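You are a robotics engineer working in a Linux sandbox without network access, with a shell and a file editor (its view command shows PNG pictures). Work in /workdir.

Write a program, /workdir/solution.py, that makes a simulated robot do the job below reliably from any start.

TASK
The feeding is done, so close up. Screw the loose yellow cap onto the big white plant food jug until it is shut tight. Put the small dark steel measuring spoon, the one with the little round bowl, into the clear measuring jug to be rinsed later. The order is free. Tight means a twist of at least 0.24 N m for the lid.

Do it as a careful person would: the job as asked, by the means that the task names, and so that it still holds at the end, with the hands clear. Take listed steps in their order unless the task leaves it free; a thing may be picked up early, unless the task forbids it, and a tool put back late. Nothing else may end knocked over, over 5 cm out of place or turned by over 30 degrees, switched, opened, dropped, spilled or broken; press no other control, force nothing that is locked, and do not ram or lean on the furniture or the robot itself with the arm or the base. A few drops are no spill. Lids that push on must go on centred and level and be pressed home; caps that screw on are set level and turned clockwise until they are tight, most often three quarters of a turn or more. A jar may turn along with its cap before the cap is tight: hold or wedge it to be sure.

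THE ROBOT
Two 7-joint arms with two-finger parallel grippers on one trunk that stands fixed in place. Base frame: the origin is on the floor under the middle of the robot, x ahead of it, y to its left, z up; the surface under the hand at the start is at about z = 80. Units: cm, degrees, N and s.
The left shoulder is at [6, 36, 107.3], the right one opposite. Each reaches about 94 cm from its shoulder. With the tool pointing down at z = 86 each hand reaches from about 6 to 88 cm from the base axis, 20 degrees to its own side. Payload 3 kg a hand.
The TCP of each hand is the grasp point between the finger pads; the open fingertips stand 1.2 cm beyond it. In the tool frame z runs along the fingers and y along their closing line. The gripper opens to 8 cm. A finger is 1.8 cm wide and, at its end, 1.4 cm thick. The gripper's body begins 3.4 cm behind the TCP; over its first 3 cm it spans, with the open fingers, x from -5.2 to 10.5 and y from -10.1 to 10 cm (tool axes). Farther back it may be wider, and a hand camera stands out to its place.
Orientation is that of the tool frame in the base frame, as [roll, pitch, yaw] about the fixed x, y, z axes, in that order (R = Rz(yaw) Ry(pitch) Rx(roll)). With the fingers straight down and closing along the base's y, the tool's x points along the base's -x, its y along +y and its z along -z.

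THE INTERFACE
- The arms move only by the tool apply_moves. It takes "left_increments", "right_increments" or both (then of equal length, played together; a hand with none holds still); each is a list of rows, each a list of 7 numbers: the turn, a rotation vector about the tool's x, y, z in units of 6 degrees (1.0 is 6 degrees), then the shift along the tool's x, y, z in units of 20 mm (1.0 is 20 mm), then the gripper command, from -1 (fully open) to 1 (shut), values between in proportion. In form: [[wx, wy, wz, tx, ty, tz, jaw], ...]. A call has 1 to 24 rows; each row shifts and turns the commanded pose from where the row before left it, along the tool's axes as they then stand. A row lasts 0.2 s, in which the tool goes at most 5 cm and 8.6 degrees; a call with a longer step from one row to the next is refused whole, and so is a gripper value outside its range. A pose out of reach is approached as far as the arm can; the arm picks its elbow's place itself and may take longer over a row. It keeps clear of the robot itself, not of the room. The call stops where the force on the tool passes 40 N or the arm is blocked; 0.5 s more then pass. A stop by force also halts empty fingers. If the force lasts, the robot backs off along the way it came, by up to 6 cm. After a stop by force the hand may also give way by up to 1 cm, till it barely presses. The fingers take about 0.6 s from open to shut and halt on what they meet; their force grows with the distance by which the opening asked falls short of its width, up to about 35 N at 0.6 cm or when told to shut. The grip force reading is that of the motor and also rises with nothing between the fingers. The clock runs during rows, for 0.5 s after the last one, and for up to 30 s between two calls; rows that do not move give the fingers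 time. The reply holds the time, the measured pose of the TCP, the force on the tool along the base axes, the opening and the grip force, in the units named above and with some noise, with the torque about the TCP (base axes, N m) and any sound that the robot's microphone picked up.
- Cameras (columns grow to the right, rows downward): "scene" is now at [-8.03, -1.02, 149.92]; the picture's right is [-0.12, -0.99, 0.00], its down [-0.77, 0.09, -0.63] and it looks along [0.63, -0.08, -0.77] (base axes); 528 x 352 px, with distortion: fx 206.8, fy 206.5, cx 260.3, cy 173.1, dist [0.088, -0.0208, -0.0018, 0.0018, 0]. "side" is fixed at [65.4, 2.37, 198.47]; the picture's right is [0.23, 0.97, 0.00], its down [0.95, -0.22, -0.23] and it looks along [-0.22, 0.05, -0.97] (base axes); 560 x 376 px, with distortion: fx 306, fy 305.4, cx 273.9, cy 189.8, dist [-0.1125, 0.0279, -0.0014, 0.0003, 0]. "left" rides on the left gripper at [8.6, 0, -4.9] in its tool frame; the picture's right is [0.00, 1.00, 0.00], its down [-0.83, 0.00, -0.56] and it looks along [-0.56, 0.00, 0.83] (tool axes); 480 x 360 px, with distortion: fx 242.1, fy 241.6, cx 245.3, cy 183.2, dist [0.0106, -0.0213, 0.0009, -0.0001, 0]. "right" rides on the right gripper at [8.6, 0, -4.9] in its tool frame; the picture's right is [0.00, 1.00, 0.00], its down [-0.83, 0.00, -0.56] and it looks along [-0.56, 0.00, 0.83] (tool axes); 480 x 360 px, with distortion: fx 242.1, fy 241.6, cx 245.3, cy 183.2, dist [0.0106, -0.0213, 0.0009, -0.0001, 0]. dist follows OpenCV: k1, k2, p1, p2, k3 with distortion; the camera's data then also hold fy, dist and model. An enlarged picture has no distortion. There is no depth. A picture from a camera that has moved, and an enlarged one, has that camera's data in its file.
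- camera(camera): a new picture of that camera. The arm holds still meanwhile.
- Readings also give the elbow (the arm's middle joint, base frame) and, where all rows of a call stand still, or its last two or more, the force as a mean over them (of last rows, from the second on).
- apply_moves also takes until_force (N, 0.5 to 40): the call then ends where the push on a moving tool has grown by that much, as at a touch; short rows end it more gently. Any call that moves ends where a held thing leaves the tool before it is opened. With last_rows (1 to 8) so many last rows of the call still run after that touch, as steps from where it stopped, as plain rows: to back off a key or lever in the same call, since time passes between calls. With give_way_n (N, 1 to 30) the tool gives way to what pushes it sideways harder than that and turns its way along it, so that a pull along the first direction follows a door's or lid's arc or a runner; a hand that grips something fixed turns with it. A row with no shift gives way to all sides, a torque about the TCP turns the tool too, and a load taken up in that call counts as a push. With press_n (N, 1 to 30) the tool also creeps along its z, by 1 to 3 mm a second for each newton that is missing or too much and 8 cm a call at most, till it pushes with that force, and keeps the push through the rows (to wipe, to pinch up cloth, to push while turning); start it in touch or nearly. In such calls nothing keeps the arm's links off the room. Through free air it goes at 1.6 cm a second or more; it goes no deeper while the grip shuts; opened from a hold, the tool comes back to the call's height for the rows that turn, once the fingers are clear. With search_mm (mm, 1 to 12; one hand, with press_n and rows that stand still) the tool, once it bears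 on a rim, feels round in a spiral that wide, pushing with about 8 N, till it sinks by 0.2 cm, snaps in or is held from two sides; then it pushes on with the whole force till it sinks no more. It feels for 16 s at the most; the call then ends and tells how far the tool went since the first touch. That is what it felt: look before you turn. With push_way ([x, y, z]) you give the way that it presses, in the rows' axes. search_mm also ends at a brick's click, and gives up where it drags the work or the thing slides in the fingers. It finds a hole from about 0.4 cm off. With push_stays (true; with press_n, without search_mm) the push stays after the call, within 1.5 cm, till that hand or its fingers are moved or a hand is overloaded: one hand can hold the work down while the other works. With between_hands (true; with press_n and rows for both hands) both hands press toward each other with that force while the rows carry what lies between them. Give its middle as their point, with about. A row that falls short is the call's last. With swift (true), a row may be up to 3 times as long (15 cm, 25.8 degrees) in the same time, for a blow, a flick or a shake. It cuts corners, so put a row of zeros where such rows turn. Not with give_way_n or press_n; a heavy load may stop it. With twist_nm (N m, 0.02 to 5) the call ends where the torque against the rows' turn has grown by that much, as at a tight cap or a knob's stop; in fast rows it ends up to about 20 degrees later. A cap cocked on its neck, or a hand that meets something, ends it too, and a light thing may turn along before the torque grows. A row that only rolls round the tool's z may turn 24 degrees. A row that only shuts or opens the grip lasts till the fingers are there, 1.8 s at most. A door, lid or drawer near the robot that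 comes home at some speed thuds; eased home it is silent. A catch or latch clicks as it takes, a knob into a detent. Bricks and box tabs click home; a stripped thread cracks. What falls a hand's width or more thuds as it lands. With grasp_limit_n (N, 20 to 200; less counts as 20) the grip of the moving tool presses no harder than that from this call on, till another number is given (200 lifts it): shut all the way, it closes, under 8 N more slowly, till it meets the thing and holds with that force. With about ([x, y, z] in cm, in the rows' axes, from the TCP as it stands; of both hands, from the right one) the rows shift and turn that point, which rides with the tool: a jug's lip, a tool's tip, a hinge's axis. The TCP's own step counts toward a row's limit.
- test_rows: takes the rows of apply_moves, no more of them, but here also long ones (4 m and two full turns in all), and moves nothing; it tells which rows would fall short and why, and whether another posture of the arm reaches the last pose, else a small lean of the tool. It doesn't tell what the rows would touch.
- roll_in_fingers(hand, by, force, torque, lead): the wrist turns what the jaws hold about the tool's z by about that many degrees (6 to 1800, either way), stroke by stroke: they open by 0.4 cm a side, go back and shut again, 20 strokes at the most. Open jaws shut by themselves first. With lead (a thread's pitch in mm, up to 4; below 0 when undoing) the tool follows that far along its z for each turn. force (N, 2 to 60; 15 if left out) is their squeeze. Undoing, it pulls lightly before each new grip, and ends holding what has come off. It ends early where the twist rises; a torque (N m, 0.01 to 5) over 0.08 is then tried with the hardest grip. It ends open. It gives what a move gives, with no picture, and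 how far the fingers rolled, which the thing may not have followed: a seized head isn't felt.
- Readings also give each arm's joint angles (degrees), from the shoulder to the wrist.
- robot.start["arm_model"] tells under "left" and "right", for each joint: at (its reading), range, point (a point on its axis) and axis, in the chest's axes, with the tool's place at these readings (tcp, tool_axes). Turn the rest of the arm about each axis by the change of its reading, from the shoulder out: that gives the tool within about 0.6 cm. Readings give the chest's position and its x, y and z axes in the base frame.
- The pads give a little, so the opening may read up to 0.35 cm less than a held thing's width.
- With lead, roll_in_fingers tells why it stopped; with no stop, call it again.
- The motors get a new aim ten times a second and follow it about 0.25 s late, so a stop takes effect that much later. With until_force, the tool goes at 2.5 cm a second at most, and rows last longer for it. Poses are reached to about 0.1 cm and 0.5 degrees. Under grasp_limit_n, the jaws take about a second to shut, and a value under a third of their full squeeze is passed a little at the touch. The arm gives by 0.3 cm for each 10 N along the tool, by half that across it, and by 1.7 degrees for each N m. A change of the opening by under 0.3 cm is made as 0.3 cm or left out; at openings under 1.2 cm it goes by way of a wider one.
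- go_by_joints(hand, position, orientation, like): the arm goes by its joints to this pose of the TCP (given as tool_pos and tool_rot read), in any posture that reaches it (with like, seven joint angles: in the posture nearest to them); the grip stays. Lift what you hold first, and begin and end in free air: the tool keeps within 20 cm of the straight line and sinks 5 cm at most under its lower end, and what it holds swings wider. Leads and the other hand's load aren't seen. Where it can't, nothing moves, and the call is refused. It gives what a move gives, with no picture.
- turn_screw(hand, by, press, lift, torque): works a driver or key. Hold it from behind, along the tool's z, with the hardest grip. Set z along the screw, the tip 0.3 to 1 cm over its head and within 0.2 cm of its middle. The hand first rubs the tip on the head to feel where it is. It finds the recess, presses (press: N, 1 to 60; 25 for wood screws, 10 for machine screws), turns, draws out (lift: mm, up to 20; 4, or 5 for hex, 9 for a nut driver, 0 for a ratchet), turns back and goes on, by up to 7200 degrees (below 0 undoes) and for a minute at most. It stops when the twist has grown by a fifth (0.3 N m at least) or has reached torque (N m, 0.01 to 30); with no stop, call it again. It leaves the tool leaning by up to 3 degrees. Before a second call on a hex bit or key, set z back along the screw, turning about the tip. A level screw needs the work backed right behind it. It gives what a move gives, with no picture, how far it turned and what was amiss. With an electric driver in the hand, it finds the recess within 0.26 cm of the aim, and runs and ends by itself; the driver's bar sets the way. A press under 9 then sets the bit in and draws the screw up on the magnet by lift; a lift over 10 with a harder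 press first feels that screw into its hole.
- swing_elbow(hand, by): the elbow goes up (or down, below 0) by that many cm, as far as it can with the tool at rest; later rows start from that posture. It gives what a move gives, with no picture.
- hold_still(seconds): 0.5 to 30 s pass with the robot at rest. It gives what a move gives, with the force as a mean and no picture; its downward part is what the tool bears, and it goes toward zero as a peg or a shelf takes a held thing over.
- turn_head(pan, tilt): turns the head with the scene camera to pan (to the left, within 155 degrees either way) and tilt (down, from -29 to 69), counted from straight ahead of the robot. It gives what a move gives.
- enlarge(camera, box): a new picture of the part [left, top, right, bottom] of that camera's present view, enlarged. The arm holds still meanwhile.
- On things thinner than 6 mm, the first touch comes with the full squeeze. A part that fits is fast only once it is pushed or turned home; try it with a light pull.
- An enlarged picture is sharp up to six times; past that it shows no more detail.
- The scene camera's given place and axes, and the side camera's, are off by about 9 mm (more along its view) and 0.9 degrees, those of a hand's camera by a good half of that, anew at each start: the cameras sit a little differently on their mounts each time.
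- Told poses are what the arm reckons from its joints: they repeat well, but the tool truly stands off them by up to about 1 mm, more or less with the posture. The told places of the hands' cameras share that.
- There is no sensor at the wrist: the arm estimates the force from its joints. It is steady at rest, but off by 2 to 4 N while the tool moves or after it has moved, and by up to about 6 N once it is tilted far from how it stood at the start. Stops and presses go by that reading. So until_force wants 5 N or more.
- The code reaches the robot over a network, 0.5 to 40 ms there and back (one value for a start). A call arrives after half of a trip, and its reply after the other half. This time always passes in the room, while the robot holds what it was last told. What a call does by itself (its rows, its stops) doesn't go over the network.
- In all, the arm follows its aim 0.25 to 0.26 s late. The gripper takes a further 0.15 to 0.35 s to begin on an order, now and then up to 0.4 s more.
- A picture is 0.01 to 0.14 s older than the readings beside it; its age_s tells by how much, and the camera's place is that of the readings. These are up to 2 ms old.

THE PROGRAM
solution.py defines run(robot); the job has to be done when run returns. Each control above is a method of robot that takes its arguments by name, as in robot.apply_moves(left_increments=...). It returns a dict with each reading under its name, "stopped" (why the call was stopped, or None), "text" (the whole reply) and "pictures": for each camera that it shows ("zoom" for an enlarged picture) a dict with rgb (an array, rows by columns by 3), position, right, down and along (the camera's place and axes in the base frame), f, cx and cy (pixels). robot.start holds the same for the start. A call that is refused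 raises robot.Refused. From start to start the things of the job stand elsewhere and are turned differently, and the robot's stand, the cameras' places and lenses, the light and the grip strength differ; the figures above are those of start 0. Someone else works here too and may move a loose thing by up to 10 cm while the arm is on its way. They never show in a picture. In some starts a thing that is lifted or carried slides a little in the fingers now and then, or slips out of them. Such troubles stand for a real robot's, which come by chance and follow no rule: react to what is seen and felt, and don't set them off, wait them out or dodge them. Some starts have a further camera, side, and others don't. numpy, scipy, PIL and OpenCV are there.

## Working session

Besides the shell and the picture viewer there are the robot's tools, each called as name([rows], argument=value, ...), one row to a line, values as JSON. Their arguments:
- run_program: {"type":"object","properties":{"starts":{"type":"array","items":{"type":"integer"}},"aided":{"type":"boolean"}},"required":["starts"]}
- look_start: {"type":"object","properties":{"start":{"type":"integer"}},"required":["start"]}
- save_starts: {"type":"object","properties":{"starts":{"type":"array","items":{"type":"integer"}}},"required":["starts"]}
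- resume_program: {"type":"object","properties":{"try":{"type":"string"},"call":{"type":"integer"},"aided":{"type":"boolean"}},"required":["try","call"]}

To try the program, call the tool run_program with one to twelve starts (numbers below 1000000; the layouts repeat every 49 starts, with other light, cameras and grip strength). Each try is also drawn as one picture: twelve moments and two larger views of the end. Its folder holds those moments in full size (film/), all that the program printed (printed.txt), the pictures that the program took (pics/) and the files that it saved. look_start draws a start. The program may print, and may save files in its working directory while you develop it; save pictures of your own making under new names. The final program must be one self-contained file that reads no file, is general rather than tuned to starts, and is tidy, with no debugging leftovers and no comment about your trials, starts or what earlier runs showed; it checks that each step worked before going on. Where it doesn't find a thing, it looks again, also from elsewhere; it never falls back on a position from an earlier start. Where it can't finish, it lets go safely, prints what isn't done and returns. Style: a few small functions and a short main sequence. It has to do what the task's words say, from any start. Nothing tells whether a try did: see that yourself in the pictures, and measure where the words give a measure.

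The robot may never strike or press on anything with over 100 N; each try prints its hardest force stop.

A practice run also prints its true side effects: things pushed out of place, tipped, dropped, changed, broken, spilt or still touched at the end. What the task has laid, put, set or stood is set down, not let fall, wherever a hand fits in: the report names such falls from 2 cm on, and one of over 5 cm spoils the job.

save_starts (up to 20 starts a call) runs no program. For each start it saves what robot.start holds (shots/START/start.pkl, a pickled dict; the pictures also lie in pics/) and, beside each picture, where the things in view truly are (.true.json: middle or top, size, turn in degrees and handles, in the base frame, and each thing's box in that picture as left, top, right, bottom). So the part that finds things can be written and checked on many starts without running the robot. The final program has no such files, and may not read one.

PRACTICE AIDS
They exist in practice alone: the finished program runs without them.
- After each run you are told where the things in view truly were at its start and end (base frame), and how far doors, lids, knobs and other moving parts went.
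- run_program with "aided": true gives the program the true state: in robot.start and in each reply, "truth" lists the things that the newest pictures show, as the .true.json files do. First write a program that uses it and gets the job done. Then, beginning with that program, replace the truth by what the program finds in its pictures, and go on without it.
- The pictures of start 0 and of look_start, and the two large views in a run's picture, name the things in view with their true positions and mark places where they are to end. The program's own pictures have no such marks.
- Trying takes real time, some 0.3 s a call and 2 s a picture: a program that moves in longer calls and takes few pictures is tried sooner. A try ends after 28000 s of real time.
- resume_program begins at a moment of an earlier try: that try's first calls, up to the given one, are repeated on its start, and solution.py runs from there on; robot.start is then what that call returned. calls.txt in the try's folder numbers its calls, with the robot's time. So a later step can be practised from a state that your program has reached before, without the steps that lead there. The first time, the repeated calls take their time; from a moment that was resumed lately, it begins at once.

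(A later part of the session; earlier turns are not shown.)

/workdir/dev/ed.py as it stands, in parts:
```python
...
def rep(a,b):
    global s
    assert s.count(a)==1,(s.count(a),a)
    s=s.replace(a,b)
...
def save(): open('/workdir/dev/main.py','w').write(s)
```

View /workdir/dev/a.png

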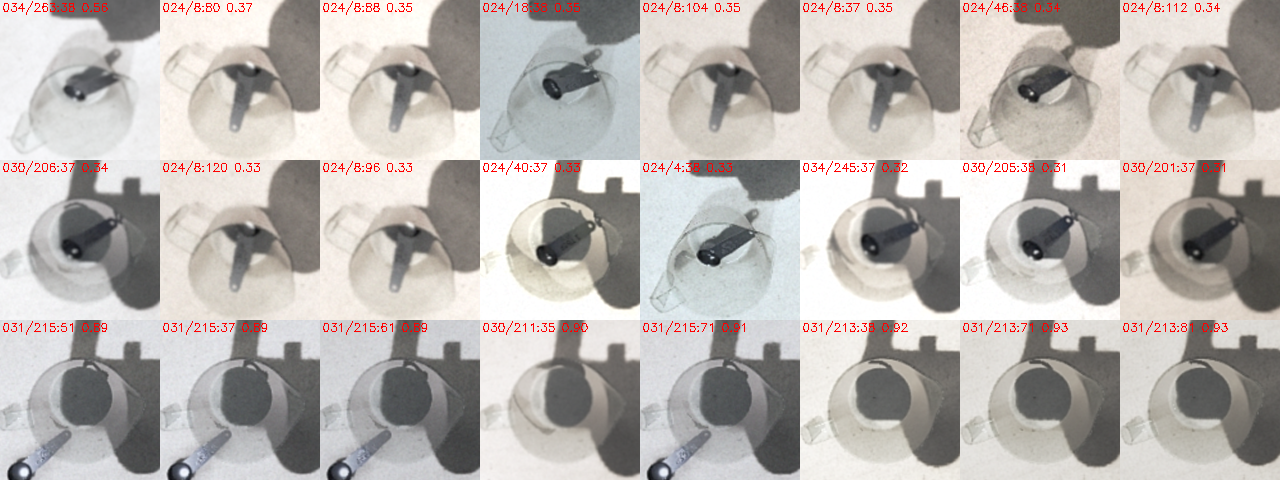

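```bash
cd /workdir; cat dev/main.py
```

```text
"""Puts the measuring spoon into the measuring jug and screws the cap onto the plant food jug.

Lengths are in cm, angles in degrees. A place is (x, y, yaw). "Beaker" is the clear measuring jug.
"""
import itertools
from functools import partial
from typing import NamedTuple

import cv2
import numpy as np
from scipy.spatial.transform import Rotation

UP = np.array([0.0, 0.0, 1.0])
TABLE = 80.0
BENCH = np.array([56.0, 0.0, TABLE])
NECK_TOP, RIM_TOP = TABLE + 26.8, TABLE + 14.6
CAP_HEIGHT, CAP_RADIUS = 2.2, 2.4
CAP_GRIP = 1.6
REACH = 70
TRIES = 10
CAMERA, SIGHT = np.array([8.6, 0.0, -4.9]), np.array([-0.56, 0.0, 0.83])


class Trouble(Exception):
    """A step did not work."""


# Geometry

def direction(degrees):
    a = np.radians(degrees)
    return np.stack([np.cos(a), np.sin(a), 0 * a], -1)


def azimuth(vector):
    return np.degrees(np.arctan2(vector[1], vector[0]))


def turn(vector):
    return cv2.Rodrigues(np.asarray(vector, float))[0]


def at(place, height):
    return np.array([place[0], place[1], height])


def apart(a, b):
    return np.hypot(a[0] - b[0], a[1] - b[1])


def grid(*axes):
    return np.array(list(itertools.product(*axes)), float)


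def strokes(corners):
    return np.stack([corners[:-1], corners[1:]], 1)


def line(start, end, count=8):
    return strokes(np.linspace(start, end, count + 1))


def ring(radius, height, count=24):
    return strokes(radius * direction(np.linspace(0, 360, count + 1)) + height * UP)


def mirrored(model):
    return np.vstack([model, model * [1, -1, 1]])


def placed(model, places):
    """The model's points at each of the places."""
    x, y, yaw = places.reshape(-1, 3).T.reshape(3, -1, *[1] * (model.ndim - 1))
    flat = (model[..., 0] + 1j * model[..., 1]) * np.exp(1j * np.radians(yaw)) + x + 1j * y
    return np.stack(np.broadcast_arrays(flat.real, flat.imag, model[..., 2]), -1)


def climb(score, start, steps):
    """Pattern search for the nearest peak of a score that takes many candidates at once."""
    best, moves = np.array(start, float), grid(*[(0, -s, s) if s else (0,) for s in steps])
    for _ in range(4):
        for _ in range(8):
            scores = score(best + moves)
            best = best + moves[scores.argmax()]
            if scores.argmax() == 0:
                break
        moves = moves / 2
    return best, float(scores.max())


# Seeing: each thing is a set of short strokes that should lie along edges of the picture.

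NECK = np.vstack([ring(2.0, NECK_TOP), ring(2.09, NECK_TOP - 1.1, 16)])
RINGS = {'cap': ring(2.3, TABLE + CAP_HEIGHT), 'lid': ring(2.3, NECK_TOP + 0.5), 'neck': NECK, 'jug': NECK,
         'spoon': ring(1.96, TABLE + 1.9), 'beaker': np.vstack([ring(5.88, RIM_TOP), ring(4.92, TABLE + 0.1, 16)])}
SPOON = np.vstack([RINGS['spoon'], mirrored(line((-1.7, 1.35, TABLE + 1.75), (-9.4, 0.85, TABLE + 0.3), 14))])
HANDLE = (RIM_TOP - 1.6) * UP + [line((6.3, 1, 0), (9.2, 1, 0)), line((6.3, -1, 0), (9.2, -1, 0)),
                                 strokes(direction(np.linspace(-50, 50, 9)) * 1.2 + [8.7, 0, 0])]
FINGERS = mirrored(np.vstack([
    line((.88, 4.9, .96), (.88, 4.9, -.55), 12), line((.88, 4.82, -.55), (-.88, 4.82, -.55)),
    line((.88, 4.83, -.55), (.88, 5.53, -1.7), 6), line((.88, 4, .96), (.88, 5.38, .96), 10),
    line((.88, 5.38, .96), (.88, 5.38, -.55), 6), line((-.88, 4, -.55), (-.88, 4.7, -.55), 6)]))
GOOD_FIT = {'cap': 0.3, 'lid': 0.3, 'spoon': 0.33, 'neck': 0.3, 'jug': 0.28, 'beaker': 0.21}


class View:
    """A picture with its camera, and the direction and clarity of its edges."""

    def __init__(self, picture, shift=0.0, roll=0.0):
        self.picture = picture
        self.eye = np.array(picture['position']) + shift
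        self.axes = np.array([picture['right'], picture['down'], picture['along']])
        self.axes = self.axes @ turn(np.radians(roll) * self.axes[2]).T
        self.rgb = cv2.GaussianBlur(picture['rgb'].astype(np.float32), (0, 0), 0.8)
        edges = ((cv2.Sobel(self.rgb, -1, 0, 1) - 1j * cv2.Sobel(self.rgb, -1, 1, 0)) ** 2).sum(2)
        strength = np.abs(edges)
        edges /= strength + cv2.GaussianBlur(strength, (0, 0), 2) + 3 * np.median(strength) + 20
        self.edges = np.float32(np.dstack([edges.real, edges.imag]))

    def project(self, points):
        """Pixels, as column + i row."""
        x, y, z = np.moveaxis(np.float32(points - self.eye) @ np.float32(self.axes.T), -1, 0)
        z = np.maximum(z, np.hypot(x, y) / 2 + 1e-3)
        x, y, p = x / z, y / z, self.picture
        k1, k2, p1, p2, k3 = p.get('dist', [0] * 5)
        r = x * x + y * y
        bulge = 1 + r * (k1 + r * (k2 + r * k3)) + 2 * (p1 * y + p2 * x)
        return p['cx'] + p['f'] * (x * bulge + p2 * r) + 1j * (p['cy'] + p.get('fy', p['f']) * (y * bulge + p1 * r))

    def agreement(self, models):
        """How well each model's strokes lie along edges."""
        ends = self.project(models)
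        way = np.exp(2j * np.angle(ends[..., 1] - ends[..., 0]))
        edges = sample(self.edges, ends.mean(-1))
        return (edges[..., 0] * way.real + edges[..., 1] * way.imag).mean(-1)

    def colours(self, place, radius, height):
        return sample(self.rgb, self.project(placed(ring(radius, height)[:, 0], place)))[0]

    def fit(self, model, place, turning=0):
        return climb(lambda places: self.agreement(placed(model, places)), place, (0.1, 0.1, turning))


def sample(image, pixels):
    flat = np.complex64(pixels.reshape(-1, pixels.shape[-1]))
    return cv2.remap(image, flat.real.copy(), flat.imag.copy(), cv2.INTER_LINEAR).reshape(*pixels.shape, -1)


def yellowness(rgb):
    return (rgb[..., :2].min(-1) - rgb[..., 2]) / (rgb.max(-1) + 20)


def mount_error(picture, tcp, R):
    """Where the open fingers show in a hand's picture tells how its camera is shifted and rolled."""
    view = View(picture)
    eye, along = (view.eye - tcp) @ R, view.axes[2] @ R

    def score(errors):
        rolls = Rotation.from_rotvec(np.radians(errors[:, 3:]) * along).as_matrix()
        seen = eye + (FINGERS - eye - errors[:, None, None, :3]) @ rolls[:, None]
        return view.agreement(tcp + seen @ R.T)

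    errors = grid(*[np.arange(-1.6, 1.61, 0.125)] * 3, [0])
    peaks = [climb(score, errors[i], (0.06, 0.06, 0.06, 0.5)) for i in np.argsort(-score(errors))[:5]]
    return max(peaks, key=lambda peak: peak[1])


def ring_peaks(view, rings, near, span):
    """The places within span of near where level rings fit the picture best."""
    p = view.picture
    rows, columns = np.indices(view.rgb.shape[:2])[:, ::2, ::2]
    rays = np.dstack([(columns - p['cx']) / p['f'], (rows - p['cy']) / p['f'], np.ones(rows.shape)]) @ view.axes
    places = (view.eye + rays * (rings[0, 0, 2] - view.eye[2]) / np.minimum(rays[..., 2:], -1e-3)) * [1, 1, 0]
    within = np.abs(places[..., :2] - near[:2]).max(-1) < span
    scores = np.zeros(rows.shape, np.float32)
    for row in np.flatnonzero(within.any(1)):
        scores[row, within[row]] = view.agreement(rings + places[row, within[row]][:, None, None])
    peaks = (scores == cv2.dilate(scores, np.ones((3, 3)))) & (scores > 0.05)
    return places[peaks][np.argsort(-scores[peaks])[:12]]


def jug_outline(eye):
    """The near edge of the jug's foot and its two sides, as seen from eye, in the jug's own axes."""
    way = direction(np.linspace(0, 360, 49))
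    foot = strokes(way / np.linalg.norm(way / [8.26, 5.8, 1], 5.3, 1)[:, None] + (TABLE + 1.3) * UP)
    near = np.cross(eye - foot[:, 0], foot[:, 1] - foot[:, 0])[:, 2] > 0
    return np.vstack([foot[near]] + [line(end + 2 * UP, end + 12 * UP) for end in foot[near != np.roll(near, 1), 0]])


def judge_cap(view, place, score, top):
    wall, around = yellowness(view.colours(place, 2.3, top - 0.7)), yellowness(view.colours(place, 4.5, top - 1.2))
    return place, score * (np.percentile(wall, 80) - np.median(around) > 0.1)


def judge_spoon(view, place, score, yaws):
    """Its bowl is round and dark; seen from close by it gleams or is darker than a shadow."""
    turned = grid(place[:1], place[1:2], yaws)
    place, score = view.fit(SPOON, turned[view.agreement(placed(SPOON, turned)).argmax()], 1)
    rim = view.agreement(placed(RINGS['spoon'], place))[0]
    around, *bowl = [view.colours(place, radius, TABLE + height).mean(-1)
                     for radius, height in ((3.3, 1), (1.5, 1.9), (0.9, 1.5), (0.4, 1.5))]
    dark = np.median(bowl[0]) < 0.65 * np.median(around)
    steel = max(np.percentile(bowl, 95), np.percentile(around, 20)) > 2 * np.percentile(bowl, 10)
    far = np.linalg.norm(view.eye - at(place, TABLE)) > 65
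    return place, (score + rim) / 2 * (rim > 0.28 and dark and (steel or far))


def judge_jug(view, place, score):
    best, shifts = (0.0, 0), grid(*[np.arange(-1.2, 1.3, 0.4)] * 2, [0])
    for yaw in range(0, 180, 4):
        body = jug_outline((view.eye - place) @ turn(np.radians(yaw) * UP))
        if len(body):
            best = max(best, (view.agreement(placed(body, place + shifts + yaw * UP)).max(), yaw))
    return place + best[1] * UP, (score + best[0]) / 2


def judge_beaker(view, place, score):
    turned = place + grid([0], [0], range(0, 360, 2))
    parts = view.agreement(placed(HANDLE, turned))
    return turned[(parts.min(1) + parts.mean(1)).argmax()], score


def find(view, name, near, span):
    """The place of a thing within span of near, or None. A wide search asks for a better fit."""
    yaws = near[2] + np.arange(-15, 16, 3) if span <= 2 else range(0, 360, 3)
    judge = {'cap': partial(judge_cap, top=TABLE + CAP_HEIGHT), 'lid': partial(judge_cap, top=NECK_TOP + 0.5),
             'spoon': partial(judge_spoon, yaws=yaws), 'jug': judge_jug, 'beaker': judge_beaker}
    found = [view.fit(RINGS[name], place) for place in ring_peaks(view, RINGS[name], near, span)]
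    if name in judge:
        found = [judge[name](view, *candidate) for candidate in found]
    place, score = max(found, key=lambda candidate: candidate[1], default=(None, 0))
    note('find', name, place, score)
    return place if score > GOOD_FIT[name] + 0.04 * (span > 10) else None


def shows_inside(view, place):
    """Whether the cap lies upside down: the whole far edge of its floor then shows through its mouth."""
    arc = strokes(2.05 * direction(azimuth(place - view.eye) + np.linspace(-75, 75, 16)) + (TABLE + 0.3) * UP)
    thirds = arc.reshape(3, -1, 2, 3)
    note('inside', climb(lambda places: view.agreement(placed(thirds, places)).min(1), place, (0.1, 0.1, 0))[1])
    return climb(lambda places: view.agreement(placed(thirds, places)).min(1), place, (0.1, 0.1, 0))[1] > 0.18


def shows_dark_bowl(view, place):
    """Whether something in the beaker is much darker than any shadow beside it."""
    offsets = grid(*[np.arange(-10, 10, 0.25)] * 2, [0])
    radii = np.linalg.norm(offsets, axis=1)
    brightness = sample(view.rgb, view.project(at(place, TABLE + 1.5) + offsets)).mean(-1)
    note('dark', np.percentile(brightness[radii < 4.6], 0.2) / np.percentile(brightness[np.abs(radii - 8) < 2], 3))
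    return np.percentile(brightness[radii < 4.6], 0.2) < 0.6 * np.percentile(brightness[np.abs(radii - 8) < 2], 3)


# Moving

# Balls around the forearm (inward, back from the wrist, radius) and the hand (tool axes, radius).
FOREARM = np.array([(-0.5, 0, 5.2), (4, 0, 5.2), (8.2, 0, 5), (9, 6, 3.6), (8.5, 10, 3.3), (8, 14, 3.3),
                    (5.2, 18, 4.5), (0.5, 22, 5.7), (0, 28, 5.7), (0, 34, 5.7)])
HAND = np.array([(0, 0, z, 4.6) for z in (-13, -17, -21, -24.5)]
                + [(0, y, -5.5, 2) for y in np.linspace(-8.3, 8.3, 9)]
                + [(0, y, z, 3) for y in np.linspace(-7.5, 7.5, 5) for z in (-8, -11)]
                + [(0, y, z, 1.1) for y in (-5, 0, 5) for z in (0, -2)]
                + [(8.7, 0, -5.3, 2), (5.5, 0, -8, 1.5), (-3.6, 0, -7.4, 1.9), (-3.6, 0, -9.5, 1.9)])


class Posture(NamedTuple):
    """The fingers point down, the camera behind them looking toward heading; lean swings them forward."""
    position: np.ndarray
    heading: float
    lean: float = 0.0
    roll: float = 0.0

    @property
    def axes(self):
        return Rotation.from_euler('zyz', [self.roll, 180 - self.lean, self.heading], degrees=True).as_matrix()

    def moved(self, by):
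        return self._replace(position=self.position + by)

    def backed(self, length):
        return self.moved(-length * self.axes[:, 2])

    def resembles(self, other):
        return apart(self.position, other.position) < 3 and np.trace(self.axes.T @ other.axes) > 2.88


def viewpoint(target, heading, lean, height):
    """The posture at a height from which the hand's camera has the target in the middle of its picture."""
    posture = Posture(target, heading, lean)
    sight, camera = posture.axes @ SIGHT, posture.axes @ CAMERA
    return posture.moved(sight * (height + camera[2] - target[2]) / sight[2] - camera)


class Arm:
    def __init__(self, robot, name, readings):
        model, chest = robot.start['arm_model'][name], np.array(robot.start['chest position'])
        self.robot, self.name, self.readings, self.side = robot, name, readings, 1 if name == 'left' else -1
        self.zero, self.limits = np.array(model['at']), np.array(model['range']) + [6, -6]
        self.points, self.axes = np.array(model['point']) + chest, np.array(model['axis'])
        self.axes /= np.linalg.norm(self.axes, axis=1, keepdims=True)
        self.tcp, self.tool = model['tcp'] + chest, Rotation.from_matrix(np.transpose(model['tool_axes'])).as_matrix()
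        self.shoulder = self.points[0]
        self.rest = Posture(np.array([36.0, 50.0 * self.side, TABLE + 55]), 0, -20)
        self.mount = mount_error(robot.start['pictures'][name], *self.pose())[0]
        self.jaw = -1.0
        self.source = None  # the posture in which the held thing stood on the bench

    def read(self, what):
        return np.array(self.readings[f'{self.name}_{what}'], float)

    def pose(self):
        return self.read('tool_pos'), Rotation.from_euler('xyz', self.read('tool_rot'), degrees=True).as_matrix()

    def posture(self):
        position, R = self.pose()
        heading, spin = azimuth(R[:, 2]), azimuth([R[1, 1] - R[0, 0], -R[1, 0] - R[0, 1]])
        return Posture(position, heading, azimuth([-R[2, 2], np.hypot(*R[:2, 2])]), heading - spin)

    def bearing(self, place):
        return azimuth(place - self.shoulder)

    def stretch(self, posture):
        """How far the wrist is from the shoulder, and its bearing."""
        flange = posture.backed(20.7).position
        out = np.cross(posture.axes[:, 2], direction(self.bearing(flange) + 90))
        return np.linalg.norm(flange - 8.8 * out / np.linalg.norm(out) - self.shoulder), self.bearing(flange)

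    def forward(self, joints):
        """The tool's position and axes, and each joint's point and axis."""
        R, t, points, axes = np.eye(3), np.zeros(3), [], []
        for point, axis, angle in zip(self.points, self.axes, np.radians(joints - self.zero)):
            points.append(R @ point + t)
< truncated lines 333-464 >
...te('choose', best[0].name, best[1].position, *map(float, best[1][1:]), 'room', most)
    return best


class Bench:
    """The robot's two arms and what is known of the things in front of it."""

    def __init__(self, robot):
        self.robot, self.readings = robot, dict(robot.start)
        self.arms = [Arm(robot, name, self.readings) for name in ('left', 'right')]
        self.places, self.tight = {}, False
        self.tried = []  # postures that have not led to a grasp

    def other(self, arm):
        return self.arms[arm is self.arms[0]]

    def by_distance(self, place):
        return sorted(self.arms, key=lambda arm: apart(arm.shoulder, place))

    def clearance(self, arm, joints):
        """The smallest gap between the arm and the two jugs."""
        if joints is None:
            return -np.inf
        centres, radii = arm.balls(joints)
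        gaps = [(centres[:, 2] - radii).min() - TABLE + 5]
        for name in BLOCKS.keys() & self.places.keys():
            place = self.places[name]
            x, y, z = ((centres - at(place, TABLE)) @ turn(np.radians(place[2]) * UP)).T
            for middle, length, width, rounding, height in BLOCKS[name]:
                beside = beyond(np.abs(x - middle) - length, np.abs(y) - width) - rounding
                gaps.append((beyond(beside, z - height) - radii).min())
        return min(gaps)

    def room(self, arm, *postures):
        """The smallest gap in the postures and on the way up from the first."""
        path = arm.column(postures[0], postures[0].position[2] + 14) + [*postures[1:]]
        return min(self.clearance(arm, arm.solve(posture)) for posture in path)

    def route_room(self, arm, up, down):
        start, path = arm.solve(up[-1]), [arm.solve(posture) for posture in down]
        if path[-1] is None:
            return -np.inf
        crossing = np.linspace(arm.read('joint angles') if start is None else start, path[-1], 16)
        return min(min(self.clearance(arm, joints) for joints in crossing) - 3,
                   *(self.clearance(arm, joints) for joints in path))

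    def cross(self, arm, goal):
        """Rises, crosses over by the joints as low as is safe, and comes down."""
        start = arm.posture()
        routes = ((arm, arm.column(start, height), arm.column(goal, height))
                  for height in TABLE + np.array([26, 32, 38, 44, 50]))
        _, up, down = choose(routes, self.route_room, 1.5)
        if up[-1].position[2] > start.position[2] + 0.5:
            arm.move(*up[1:])
        arm.go(down[-1])
        if down[-1].position[2] > goal.position[2] + 0.5:
            arm.move(*down[-2::-1], step=2, until_force=10)

    def park(self, *arms):
        for arm in arms or self.arms:
            if np.linalg.norm(arm.pose()[0] - arm.rest.position) > 2:
                self.cross(arm, arm.rest)

    def travel(self, arm, goal):
        self.park(self.other(arm))
        self.cross(arm, goal)

    def head_view(self, centre, half):
        """An enlarged picture of the part of the bench around centre."""
        self.park()
        self.robot.turn_head(pan=0, tilt=48)
        whole = View(self.robot.camera(camera='scene')['pictures']['scene'])
        pixels = whole.project(at(centre, TABLE) + grid([-half, half], [-half, half], [0, 12]))
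        box = np.clip([pixels.real.min(), pixels.imag.min(), pixels.real.max(), pixels.imag.max()],
                      0, whole.rgb.shape[1::-1] * 2)
        return View(self.robot.enlarge(camera='scene', box=box.astype(int).tolist())['pictures']['zoom'])

    def hand_views(self, target, sides=SIDES, zoom=False):
        """Pictures of a point from above, each from another side."""
        for lean, aside in sides:
            for arm in self.by_distance(target):
                posture = viewpoint(target, arm.bearing(target) + aside, lean, TABLE + 40)
                if arm.solve(posture) is not None:
                    self.travel(arm, posture)
                    yield arm.view(zoom)
                    break

    def lookouts(self):
        """Pictures of the whole bench: from the head first, then from the hands."""
        yield self.head_view(BENCH, 38)
        for centre in BENCH + grid([-12, 15], [20, -20], [0]):
            yield self.head_view(centre, 24)
        for centre in BENCH + grid([-12, 15], [16, -16], [0]):
            yield from itertools.islice(self.hand_views(centre), 1)

    def guesses(self, name):
        """Places where a thing may be: where it was last, then wherever a lookout shows it."""
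        if name in self.places:
            yield self.places[name]
        for view in self.lookouts():
            place = find(view, name, BENCH, 48)
            if place is not None:
                yield place

    def locate(self, name):
        """Finds a thing and measures its place from above; gives that picture."""
        for guess in self.guesses(name):
            for view in itertools.islice(self.hand_views(at(guess, RINGS[name][0, 0, 2])), 3):
                if self.look(view, name, guess, 7):
                    return view
        raise Trouble(f"can't find the {name}")

    def look(self, view, name, guess, doubt=2):
        """Notes a thing's place if a hand's picture shows it near the guess; tells whether it does."""
        for part in ('lid', 'neck') if name == 'jug' else (name,):
            place = find(view, part, guess, doubt)
            if place is not None:
                self.places[name] = at(place, guess[2]) if name == 'jug' else place
                return True
        return False

    def approach(self, name, options, ample):
        """Brings a hand close to a thing for a last look. Gives the arm and its corrected posture."""
        options = sorted(options, key=lambda option: sum(map(option[1].resembles, self.tried)))
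        arm, work, lookout = choose(options, self.room, ample)
        self.tried.append(work)
        self.travel(arm, lookout)
        planned = self.places[name]
        if not self.look(arm.view(), name, planned):
            raise Trouble(f'the {name} is not where it was')
        spin = self.places[name][2] - planned[2] if name == 'spoon' else 0
        position = at(self.places[name], 0) + turn(np.radians(spin) * UP) @ (work.position - at(planned, 0))
        return arm, work._replace(position=position, heading=work.heading + spin)

    def take(self, arm, name, grasp, width):
        """Shuts the fingers on a thing that is about that wide."""
        if abs(arm.grip(0) - width) > 0.7:
            raise Trouble(f'the {name} is not in the fingers')
        arm.source, self.tried = grasp, []

    def let_go(self):
        """Puts what is still held back where it stood, or as near to there as the arm can, and opens both hands."""
        shifts = sorted(grid(*[range(-10, 11, 5)] * 2, [0]), key=np.linalg.norm)
        for arm in self.arms:
            source = arm.source
            if source and arm.grip(0) > 0.8:
                arm.source = source
                options = [(arm, source.moved(shift)._replace(heading=source.heading + aside))
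                           for shift in shifts for aside in range(0, 360, 30)]
                source = choose(options, self.room, 1)[1]
                self.travel(arm, source.moved(5 * UP))
                arm.touch(source)
            if arm.jaw > -1:
                arm.release()


# The spoon

def spoon_releases(bench, arm, lean):
    """The spoon, taken with this lean, dips into the beaker; the hand leans out toward the middle of the bench."""
    rim, more = at(bench.places['beaker'], RIM_TOP), max(-lean, 0)
    for heading in azimuth(BENCH - rim) + np.array([30, 0, 55, -30, -60]):
        above = Posture(rim - 2.5 * direction(heading) + (4.9 + 0.08 * more) * UP, heading, -48 - more)
        yield arm, above, viewpoint(rim + 1.5 * direction(heading), heading, -24, RIM_TOP + 15)


def spoon_grasps(bench):
    """By the handle or by the bowl; first by the end that lies toward the middle of the bench."""
    bowl, yaw = at(bench.places['spoon'], TABLE + 1.45), bench.places['spoon'][2]
    ends = sorted([(bowl - 8.1 * direction(yaw), yaw), (bowl, yaw + 180)], key=lambda end: apart(end[0], BENCH))
    for end, lean, arm in itertools.product(ends, (10, 0, 18, -6, -15, -25), bench.by_distance(bowl)):
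        if any(bench.room(*option) > 2 for option in spoon_releases(bench, arm, lean)):
            yield arm, Posture(*end, lean), Posture(*end, lean).moved(9 * UP)


def pick_up_spoon(bench):
    bench.locate('spoon')
    arm, grasp = bench.approach('spoon', spoon_grasps(bench), 1.5)
    width = 2.0 if apart(grasp.position, bench.places['spoon']) > 4 else 3.9
    arm.grip(width + 2)
    above = arm.touch(grasp.moved(-0.6 * UP)) - 0.6
    if above > 0.5:
        raise Trouble('the hand met something above the spoon')
    grasp = grasp.moved((above + 0.15) * UP)
    arm.move(grasp)
    bench.take(arm, 'spoon', grasp, width)
    return arm


def put_spoon_in_beaker(bench):
    bench.locate('jug')
    bench.locate('beaker')
    arm = pick_up_spoon(bench)
    _, above = bench.approach('beaker', spoon_releases(bench, arm, arm.source.lean), 3)
    arm.move(above.moved(5 * UP), above.moved(-4 * UP), step=1.4)
    arm.release()


def spoon_is_in_beaker(bench):
    return shows_dark_bowl(bench.locate('beaker'), bench.places['beaker'])


# The cap

def neck_postures(bench, arms, lean):
    above = at(bench.places['jug'], NECK_TOP + 4)
    return [(arm, Posture(above, arm.bearing(above) + aside, lean))
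            for aside in (0, -40, 40, -80, 80, -120, 120, 180) for arm in arms]


def cap_grasps(bench, upside_down):
    """The arm nearer to the jug is to end up with the cap."""
    position, arms = at(bench.places['cap'], TABLE + CAP_GRIP), bench.by_distance(bench.places['jug'])
    for lean, arm in itertools.product((0, 10, -10, 20, -20, -35, -50), arms[::-1] if upside_down else arms):
        if upside_down or any(bench.room(*option) > 1 for option in neck_postures(bench, [arm], lean)):
            for aside in sorted(range(-180, 180, 15), key=abs):
                grasp = Posture(position, arm.bearing(position) + aside, lean)
                yield arm, grasp, grasp.moved(7 * UP)


def cap_is_upside_down(bench):
    place = bench.places['cap']
    for view in bench.hand_views(at(place, TABLE + 1), SLANTS, zoom=True):
        seen = find(view, 'cap', place, 2)
        if seen is not None:
            return shows_inside(view, seen)
    return False


def pick_up_cap(bench):
    """Gives the arm that holds the cap with its mouth away from the hand."""
    bench.locate('cap')
    upside_down = cap_is_upside_down(bench)
    arm, grasp = bench.approach('cap', cap_grasps(bench, upside_down), 2)
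    if arm.touch(grasp) > 0.4:
        raise Trouble('the hand met something above the cap')
    bench.take(arm, 'cap', grasp, 2 * CAP_RADIUS)
    return hand_over(bench, arm) if upside_down else arm


def meetings(giver, taker):
    """Postures in which the hands face each other along the axis of the held cap."""
    spots = sorted(grid([40, 48, 56], [-10, 0, 10], [TABLE + 39]), key=lambda spot: apart(spot, giver.source.position))
    for spot, flip, roll in itertools.product(spots, (1, -1), (90, -90)):
        offer = Posture(spot, 90 * flip * giver.side, giver.source.lean - 90 * flip)
        take = Posture(spot, 90 * taker.side, -90, roll).backed(2 * CAP_GRIP - CAP_HEIGHT)
        if abs(offer.lean) <= 90:
            yield giver, offer, take


def hand_over(bench, giver):
    """The other hand takes the cap from the opposite side, which turns it over."""
    def room(_, offer, take):
        return min(bench.room(giver, offer), bench.room(taker, take, take.backed(9)))

    taker, source = bench.other(giver), giver.source
    _, offer, take = choose(meetings(giver, taker), room, 4)
    bench.cross(giver, offer)
    bench.cross(taker, take.backed(9))
    try:
        taker.move(take, step=1)
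        bench.take(taker, 'cap', source._replace(lean=0), 2 * CAP_RADIUS)
    finally:
        free = giver if taker.source else taker
        free.grip(8)
        free.move(free.posture().backed(9))
    return taker


def set_cap_on_neck(bench, arm):
    _, above = choose(neck_postures(bench, [arm], arm.source.lean), bench.room, 2)
    bench.travel(arm, above)
    height = arm.touch(above.moved(-4.7 * UP)) - 0.7
    note('seat', height)
    if height > 0.5:
        arm.rows(np.zeros((3, 6)), press_n=8, search_mm=6, push_way=(-UP @ above.axes).tolist())
        height = arm.pose()[0][2] - NECK_TOP
        note('search', height, arm.pose()[0] - above.position)
    if abs(height) > 0.5:
        raise Trouble('the cap did not go onto the neck')
    arm.release()


def cap_is_on_jug(bench):
    """Also centres the jug's place: seen from two opposite sides, the camera's own errors cancel."""
    view = bench.locate('jug')
    first = bench.places['jug']
    for view in bench.hand_views(at(first, NECK_TOP), [(-26, 180)]):
        bench.look(view, 'jug', first)
    bench.places['jug'] = (first + bench.places['jug']) / 2
    note('find', 'jug', bench.places['jug'], 0)
    return find(view, 'lid', first, 2) is not None


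def tighten_cap(bench):
    arm, above = choose(neck_postures(bench, bench.by_distance(bench.places['jug']), 0), bench.room, 2)
    bench.travel(arm, above)
    if arm.touch(above.moved(-4 * UP)) > 0.4:
        raise Trouble('the hand met something beside the cap')
    stopped = arm.call('roll_in_fingers', hand=arm.name, by=540, force=30, torque=0.4, lead=4)
    rolled = bench.readings['fingers rolled']
    note('roll', rolled, stopped)
    bench.tight = 'torque' in stopped and rolled > 150
    if 'torque' in stopped and not bench.tight:
        arm.call('roll_in_fingers', hand=arm.name, by=-rolled - 60, force=30, lead=-4)
    arm.release()


def close_jug(bench):
    if not cap_is_on_jug(bench):
        set_cap_on_neck(bench, pick_up_cap(bench))
        if not cap_is_on_jug(bench):
            raise Trouble('the cap did not stay on the neck')
    tighten_cap(bench)


def jug_is_shut(bench):
    return bench.tight and cap_is_on_jug(bench)


# The job

def attempt(bench, step):
    """Takes a step, starting with empty hands; a trouble ends it."""
    try:
        bench.let_go()
        return step(bench)
    except (Trouble, bench.robot.Refused) as trouble:
        print(f'{step.__name__}: {trouble}')
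        note('TROUBLE', step.__name__, trouble)
        return False


def achieve(bench, step, check):
    for _ in range(TRIES):
        attempt(bench, step)
        if attempt(bench, check):
            return True
    return False


def run(robot):
    bench = Bench(robot)
    if not achieve(bench, put_spoon_in_beaker, spoon_is_in_beaker):
        print('Not done: the spoon is not in the measuring jug.')
    if not achieve(bench, close_jug, jug_is_shut):
        print('Not done: the cap is not screwed tight on the plant food jug.')
    attempt(bench, Bench.park)
```

```bash
cd /workdir; cat dev/build.sh; cat dev/debug.py; cat dev/ev.py; cat dev/ed.py; ls runs | tail -5
```

```text
cd /workdir && cat dev/main.py dev/debug.py > solution.py && python3 -c "import ast;ast.parse(open('solution.py').read())"


import pickle as _pickle
import traceback as _traceback
_LOG, _TRUTH = [], {}
np.set_printoptions(precision=2, suppress=True, linewidth=200)
_NAMES = {'cap': 'lid', 'jug': 'plant food jug', 'neck': 'plant food jug', 'lid': 'lid', 'beaker': 'measuring jug', 'spoon': 'measuring spoon'}


def _write(text):
    with open('notes.txt', 'a') as f:
        f.write(text + '\n')


def note(*things):
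    extra = ''
    if things[:2] == ('find', 'lid') and things[3] == 0: return
    if things[0] == 'find' and things[2] is not None and _NAMES[things[1]] in _TRUTH:
        t = _TRUTH[_NAMES[things[1]]]
        c = np.array(t['centre'], float)
        if things[1] == 'spoon': c = c + 4.1 * direction(t['yaw'])
        if things[1] == 'beaker': c = c - 1.5 * direction(t['yaw'])
        extra = f" ERR {things[2][:2] - c[:2]} yaw {t['yaw']}"
    _write('    ' + ' '.join(f'{t:.2f}' if isinstance(t, (float, np.floating)) else str(t) for t in things) + extra)


class _Spy:
    def __init__(self, robot):
        self._robot, self.start, self.Refused, self._n = robot, robot.start, robot.Refused, 0
        self._truth(robot.start)

    def _truth(self, reply):
        for t in reply.get('truth') or []:
            old = _TRUTH.get(t['name'])
            if t['name'] in _NAMES.values() and (old is None or np.abs(np.subtract(old['centre'], t['centre'])).max() > 0.25 or abs(old['yaw'] - t['yaw']) > 1.5 or abs(old['tilt'] - t['tilt']) > 1.5):
                _write(f"    TRUTH {t['name']} {t['centre']} yaw {t['yaw']} tilt {t['tilt']}")
                _TRUTH[t['name']] = t
            elif t['name'] in _NAMES.values():
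                old['centre'] = t['centre']

    def __getattr__(self, name):
        def call(**k):
            self._n += 1
            try:
                r = getattr(self._robot, name)(**k)
            except self.Refused as e:
                _write(f'{self._n} {name} REFUSED {e}')
                raise
            who = '<'.join(f.name for f in _traceback.extract_stack()[-2:-7:-1] if f.name not in ('call', 'rows', '<genexpr>', 'run', '_run'))
            h = k.get('hand') or ('left' if 'left_increments' in k else 'right' if 'right_increments' in k else None)
            text = f'{self._n} {name} {who}'
            if h:
                heard = [l for l in r['text'].splitlines() if l.startswith('heard')]
                text += f" t={r['time']} {h} {r[h + '_tool_pos']} {r[h + '_tool_rot']} w={r[h + '_width']} F={r[h + '_force']} T={r[h + '_wrist_torque']} {r['stopped'] or ''} {heard or ''}"
            _write(text)
            self._truth(r)
            if r.get('pictures'):
                _LOG.append((self._n, who, k, r['pictures'], r.get('truth'), dict(_LAST)))
            elif 'left_tool_pos' in r:
                _LAST.update({a: b for a, b in r.items() if a.startswith(('left_', 'right_'))})
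            return r
        return call


_LAST = {}
_run = run


def run(robot):
    try:
        _run(_Spy(robot))
    except Exception:
        print(_traceback.format_exc()[-900:])
    finally:
        _pickle.dump(({k: v for k, v in robot.start.items()}, _LOG), open('log.pkl', 'wb'))
import sys,glob,re,numpy as np
for d in sorted(glob.glob(f'/workdir/runs/{sys.argv[1]}_start*')):
    L=open(d+'/notes.txt').read().splitlines(); T={}; before=None; out=[]
    for l in L:
        m=re.match(r'\s+TRUTH (.*) \[(.*)\] yaw (\S+) tilt (\S+)',l)
        if m: T[m[1]]=(eval('['+m[2]+']'),float(m[3]),float(m[4]))
        if 'roll_in_fingers' in l and before is None: before=dict(T)
        if re.match(r'\s+(roll|seat|search|TROUBLE)',l): out.append(l.split()[0][:4]+' '+(l.split()[1] if 'TROUBLE' not in l else ' '.join(l.split()[2:])))
    s=''
    if before and 'lid' in before:
        dj=(before['plant food jug'][1]-T['plant food jug'][1]+180)%360-180; dl=(before['lid'][1]-T['lid'][1])%360
        s=f'turn {dl-dj:.0f} jug {dj:.0f} z {T["lid"][0][2]} tilt {T["lid"][2]}'
    print(d.split('/')[-1],s,'|',', '.join(out))
s=open('/workdir/dev/main.py').read()
def rep(a,b):
    global s
    assert s.count(a)==1,(s.count(a),a)
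    s=s.replace(a,b)
def between(a,b,new):
    global s
    i=s.index(a); j=s.index(b,i); s=s[:i]+new+s[j:]
def save(): open('/workdir/dev/main.py','w').write(s)
034_start274
034_start281
034_start285
034_start291
034_start293
```

```bash
cd /workdir; sed -n 325,470p dev/main.py
```

```text
        return np.linalg.norm(flange - 8.8 * out / np.linalg.norm(out) - self.shoulder), self.bearing(flange)

    def forward(self, joints):
        """The tool's position and axes, and each joint's point and axis."""
        R, t, points, axes = np.eye(3), np.zeros(3), [], []
        for point, axis, angle in zip(self.points, self.axes, np.radians(joints - self.zero)):
            points.append(R @ point + t)
            axes.append(R @ axis)
            R = R @ turn(axis * angle)
            t = points[-1] - R @ point
        return R @ self.tcp + t, R @ self.tool, np.array(points), np.array(axes)

    def solve(self, posture):
        """The joint angles of a posture with the elbow straight up, or None if it is out of reach."""
        stretch, bearing = self.stretch(posture)
        if stretch > REACH + 2:
            return None
        R, across, spin = posture.axes, direction(bearing + 90), posture.heading - posture.roll - bearing
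        joints = np.array([-self.side * bearing, 20, 0, 100, 0, 70, self.side * spin])
        for _ in range(40):
            tcp, tool, points, axes = self.forward(joints)
            elbow = points[3]
            error = np.r_[posture.position - tcp, 20 * cv2.Rodrigues(R @ tool.T)[0].ravel(),
                          across @ (self.shoulder - elbow)]
            if np.linalg.norm(error) < 0.03:
                joints[6] = (joints[6] - self.limits[6, 0]) % 360 + self.limits[6, 0]
                within = (joints >= self.limits[:, 0]).all() and (joints <= self.limits[:, 1]).all()
                return joints if within and joints[3] > 38 else None
            jacobian = np.vstack([np.cross(axes, tcp - points).T, 20 * axes.T,
                                  np.cross(axes, elbow - points) @ across * (np.arange(7) < 3)])
            step = np.degrees(jacobian.T @ np.linalg.solve(jacobian @ jacobian.T + 0.3 * np.eye(7), error))
            joints = joints + step * min(1, 20 / np.abs(step).max())
        return None

    def column(self, posture, height):
        """Postures from this one up to a height, drawn toward the shoulder as far as reach asks."""
        limit, rise, path = max(REACH, self.stretch(posture)[0]), max(height - posture.position[2], 0), [posture]
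        for _ in range(3):
            posture = posture.moved(rise / 3 * UP)
            for _ in range(4):
                stretch, bearing = self.stretch(posture)
                posture = posture.moved(min(limit - stretch, 0) * direction(bearing))
            path.append(posture)
        return path

    def balls(self, joints):
        tcp, tool, points, axes = self.forward(joints)
        elbow, wrist = points[3], points[4]
        back = axes[4] * np.sign(axes[4] @ (elbow - wrist))
        centres = [tcp + HAND[:, :3] @ tool.T, wrist - self.side * FOREARM[:, :1] * axes[5] + FOREARM[:, 1:2] * back,
                   elbow + np.outer([-6, 0, 6], axes[3])]
        return np.vstack(centres), np.r_[HAND[:, 3], FOREARM[:, 2], 6, 6, 6]

    def call(self, control, **arguments):
        """Runs a control of the robot; gives the reason why it was stopped, if it was."""
        self.readings.update(getattr(self.robot, control)(**arguments))
        stopped = self.readings['stopped'] or ''
        if 'left the tool' in stopped or self.source and self.read('width') < 0.8:
            raise Trouble('the thing slipped out of the fingers')
        return stopped

    def rows(self, rows, **options):
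        rows = [[*map(float, row), self.jaw] for row in rows]
        return self.call('apply_moves', **{f'{self.name}_increments': rows}, **options)

    def grip(self, width):
        self.jaw, self.source = 1 - min(width, 8) / 4, None
        self.rows(np.zeros((2, 6)))
        return float(self.read('width'))

    def slide(self, *path, step, **options):
        """Moves the tool in straight lines through the postures; tells whether it was stopped on the way."""
        (start, tool), rows = self.pose(), []
        for posture in path:
            spin = Rotation.from_matrix(tool.T @ posture.axes).as_rotvec()
            shift = (posture.position - start) @ tool
            count = int(max(np.linalg.norm(shift) / step, np.degrees(np.linalg.norm(spin)) / 7)) + 1
            rows += [np.r_[np.degrees(spin) / 6, shift @ turn(spin * i / count) / 2] / count for i in range(count)]
            start, tool = posture.position, posture.axes
        return any(self.rows(rows[i:i + 24], **options) for i in range(0, len(rows), 24))

    def move(self, *path, step=3.0, **options):
        if self.slide(*path, step=step, **options) or np.linalg.norm(self.pose()[0] - path[-1].position) > 1:
            raise Trouble(f'the {self.name} hand did not get through')

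    def touch(self, posture):
        """Goes gently toward a posture till it is there or meets something; gives how far it stays above it."""
        self.slide(posture, step=0.3, until_force=5)
        return self.pose()[0][2] - posture.position[2]

    def go(self, posture):
        """Goes through free air, by the joints."""
        yaw = azimuth(posture.axes[:, 0])
        R = turn(-np.radians(yaw) * UP) @ posture.axes
        angles = np.array([azimuth([R[1, 1], -R[1, 2]]), azimuth([R[0, 0], -R[2, 0]]), yaw])
        if self.call('go_by_joints', hand=self.name, position=posture.position.tolist(), orientation=angles.tolist(),
                     like=self.solve(posture).tolist()):
            raise Trouble(f'the {self.name} arm was stopped on its way')

    def release(self):
        """Opens a little, rises clear, and opens fully."""
        self.grip(float(self.read('width')) + 1.5)
        self.move(*self.column(self.posture(), self.pose()[0][2] + 8)[1:], step=1.5)
        self.grip(8)

    def view(self, zoom=False):
        """A picture from the hand's camera, or an enlarged one of its middle."""
        p = self.robot.camera(camera=self.name)['pictures'][self.name]
        if zoom:
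            box = np.array([p['cx'], p['cy']] * 2) + p['f'] / np.array([-6, -8, 6, 8])
            p = self.robot.enlarge(camera=self.name, box=box.astype(int).tolist())['pictures']['zoom']
        return View(p, self.pose()[1] @ self.mount[:3], self.mount[3])


# Upright blocks that hold each jug: middle, half length, half width, rounding, height.
BLOCKS = {'jug': np.array([(0, 6.5, 3.9, 2, 21.3), (0, 3.5, 2, 2, 23.3), (0, 6.3, 0, 1.3, 24.6), (0, 0, 0, 2.4, 27.4)]),
          'beaker': np.array([(0, 0, 0, 6.1, 14.7), (-5.5, 0, 0, 1.7, 14.7), (7, 2, 0, 1.2, 13.8)])}
# Lean and turn of the hand for pictures from above.
SIDES = (-26, 0), (-10, 0), (-10, 50), (-10, -50), (5, 0)
SLANTS = [(0, aside) for aside in (0, 40, -40, 80, -80)]


def beyond(a, b):
    """The distance from a corner, given how far one is outside each of its two sides."""
    return np.hypot(np.maximum(a, 0), np.maximum(b, 0)) + np.minimum(np.maximum(a, b), 0)


def choose(options, room, ample):
    """The first of the options that has ample room, else the one with the most."""
    best, most = None, 0.2
    for option in options:
        gap = room(*option)
        if gap > most + 0.15:
            best, most = option, gap
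        if most > ample:
            break
    if best is None:
        raise Trouble('there is no room for the arm')
    if isinstance(best[1], Posture): note('choose', best[0].name, best[1].position, *map(float, best[1][1:]), 'room', most)
    return best


class Bench:
    """The robot's two arms and what is known of the things in front of it."""

    def __init__(self, robot):
```

```bash
cd /workdir/dev; cp main.py main_v4.py; python3 - <<'E'
from ed import *
rep("0.2) < 0.6 * np.percentile", "0.2) < 0.64 * np.percentile")
save()
E
sh build.sh; echo built
```

```text
built
```

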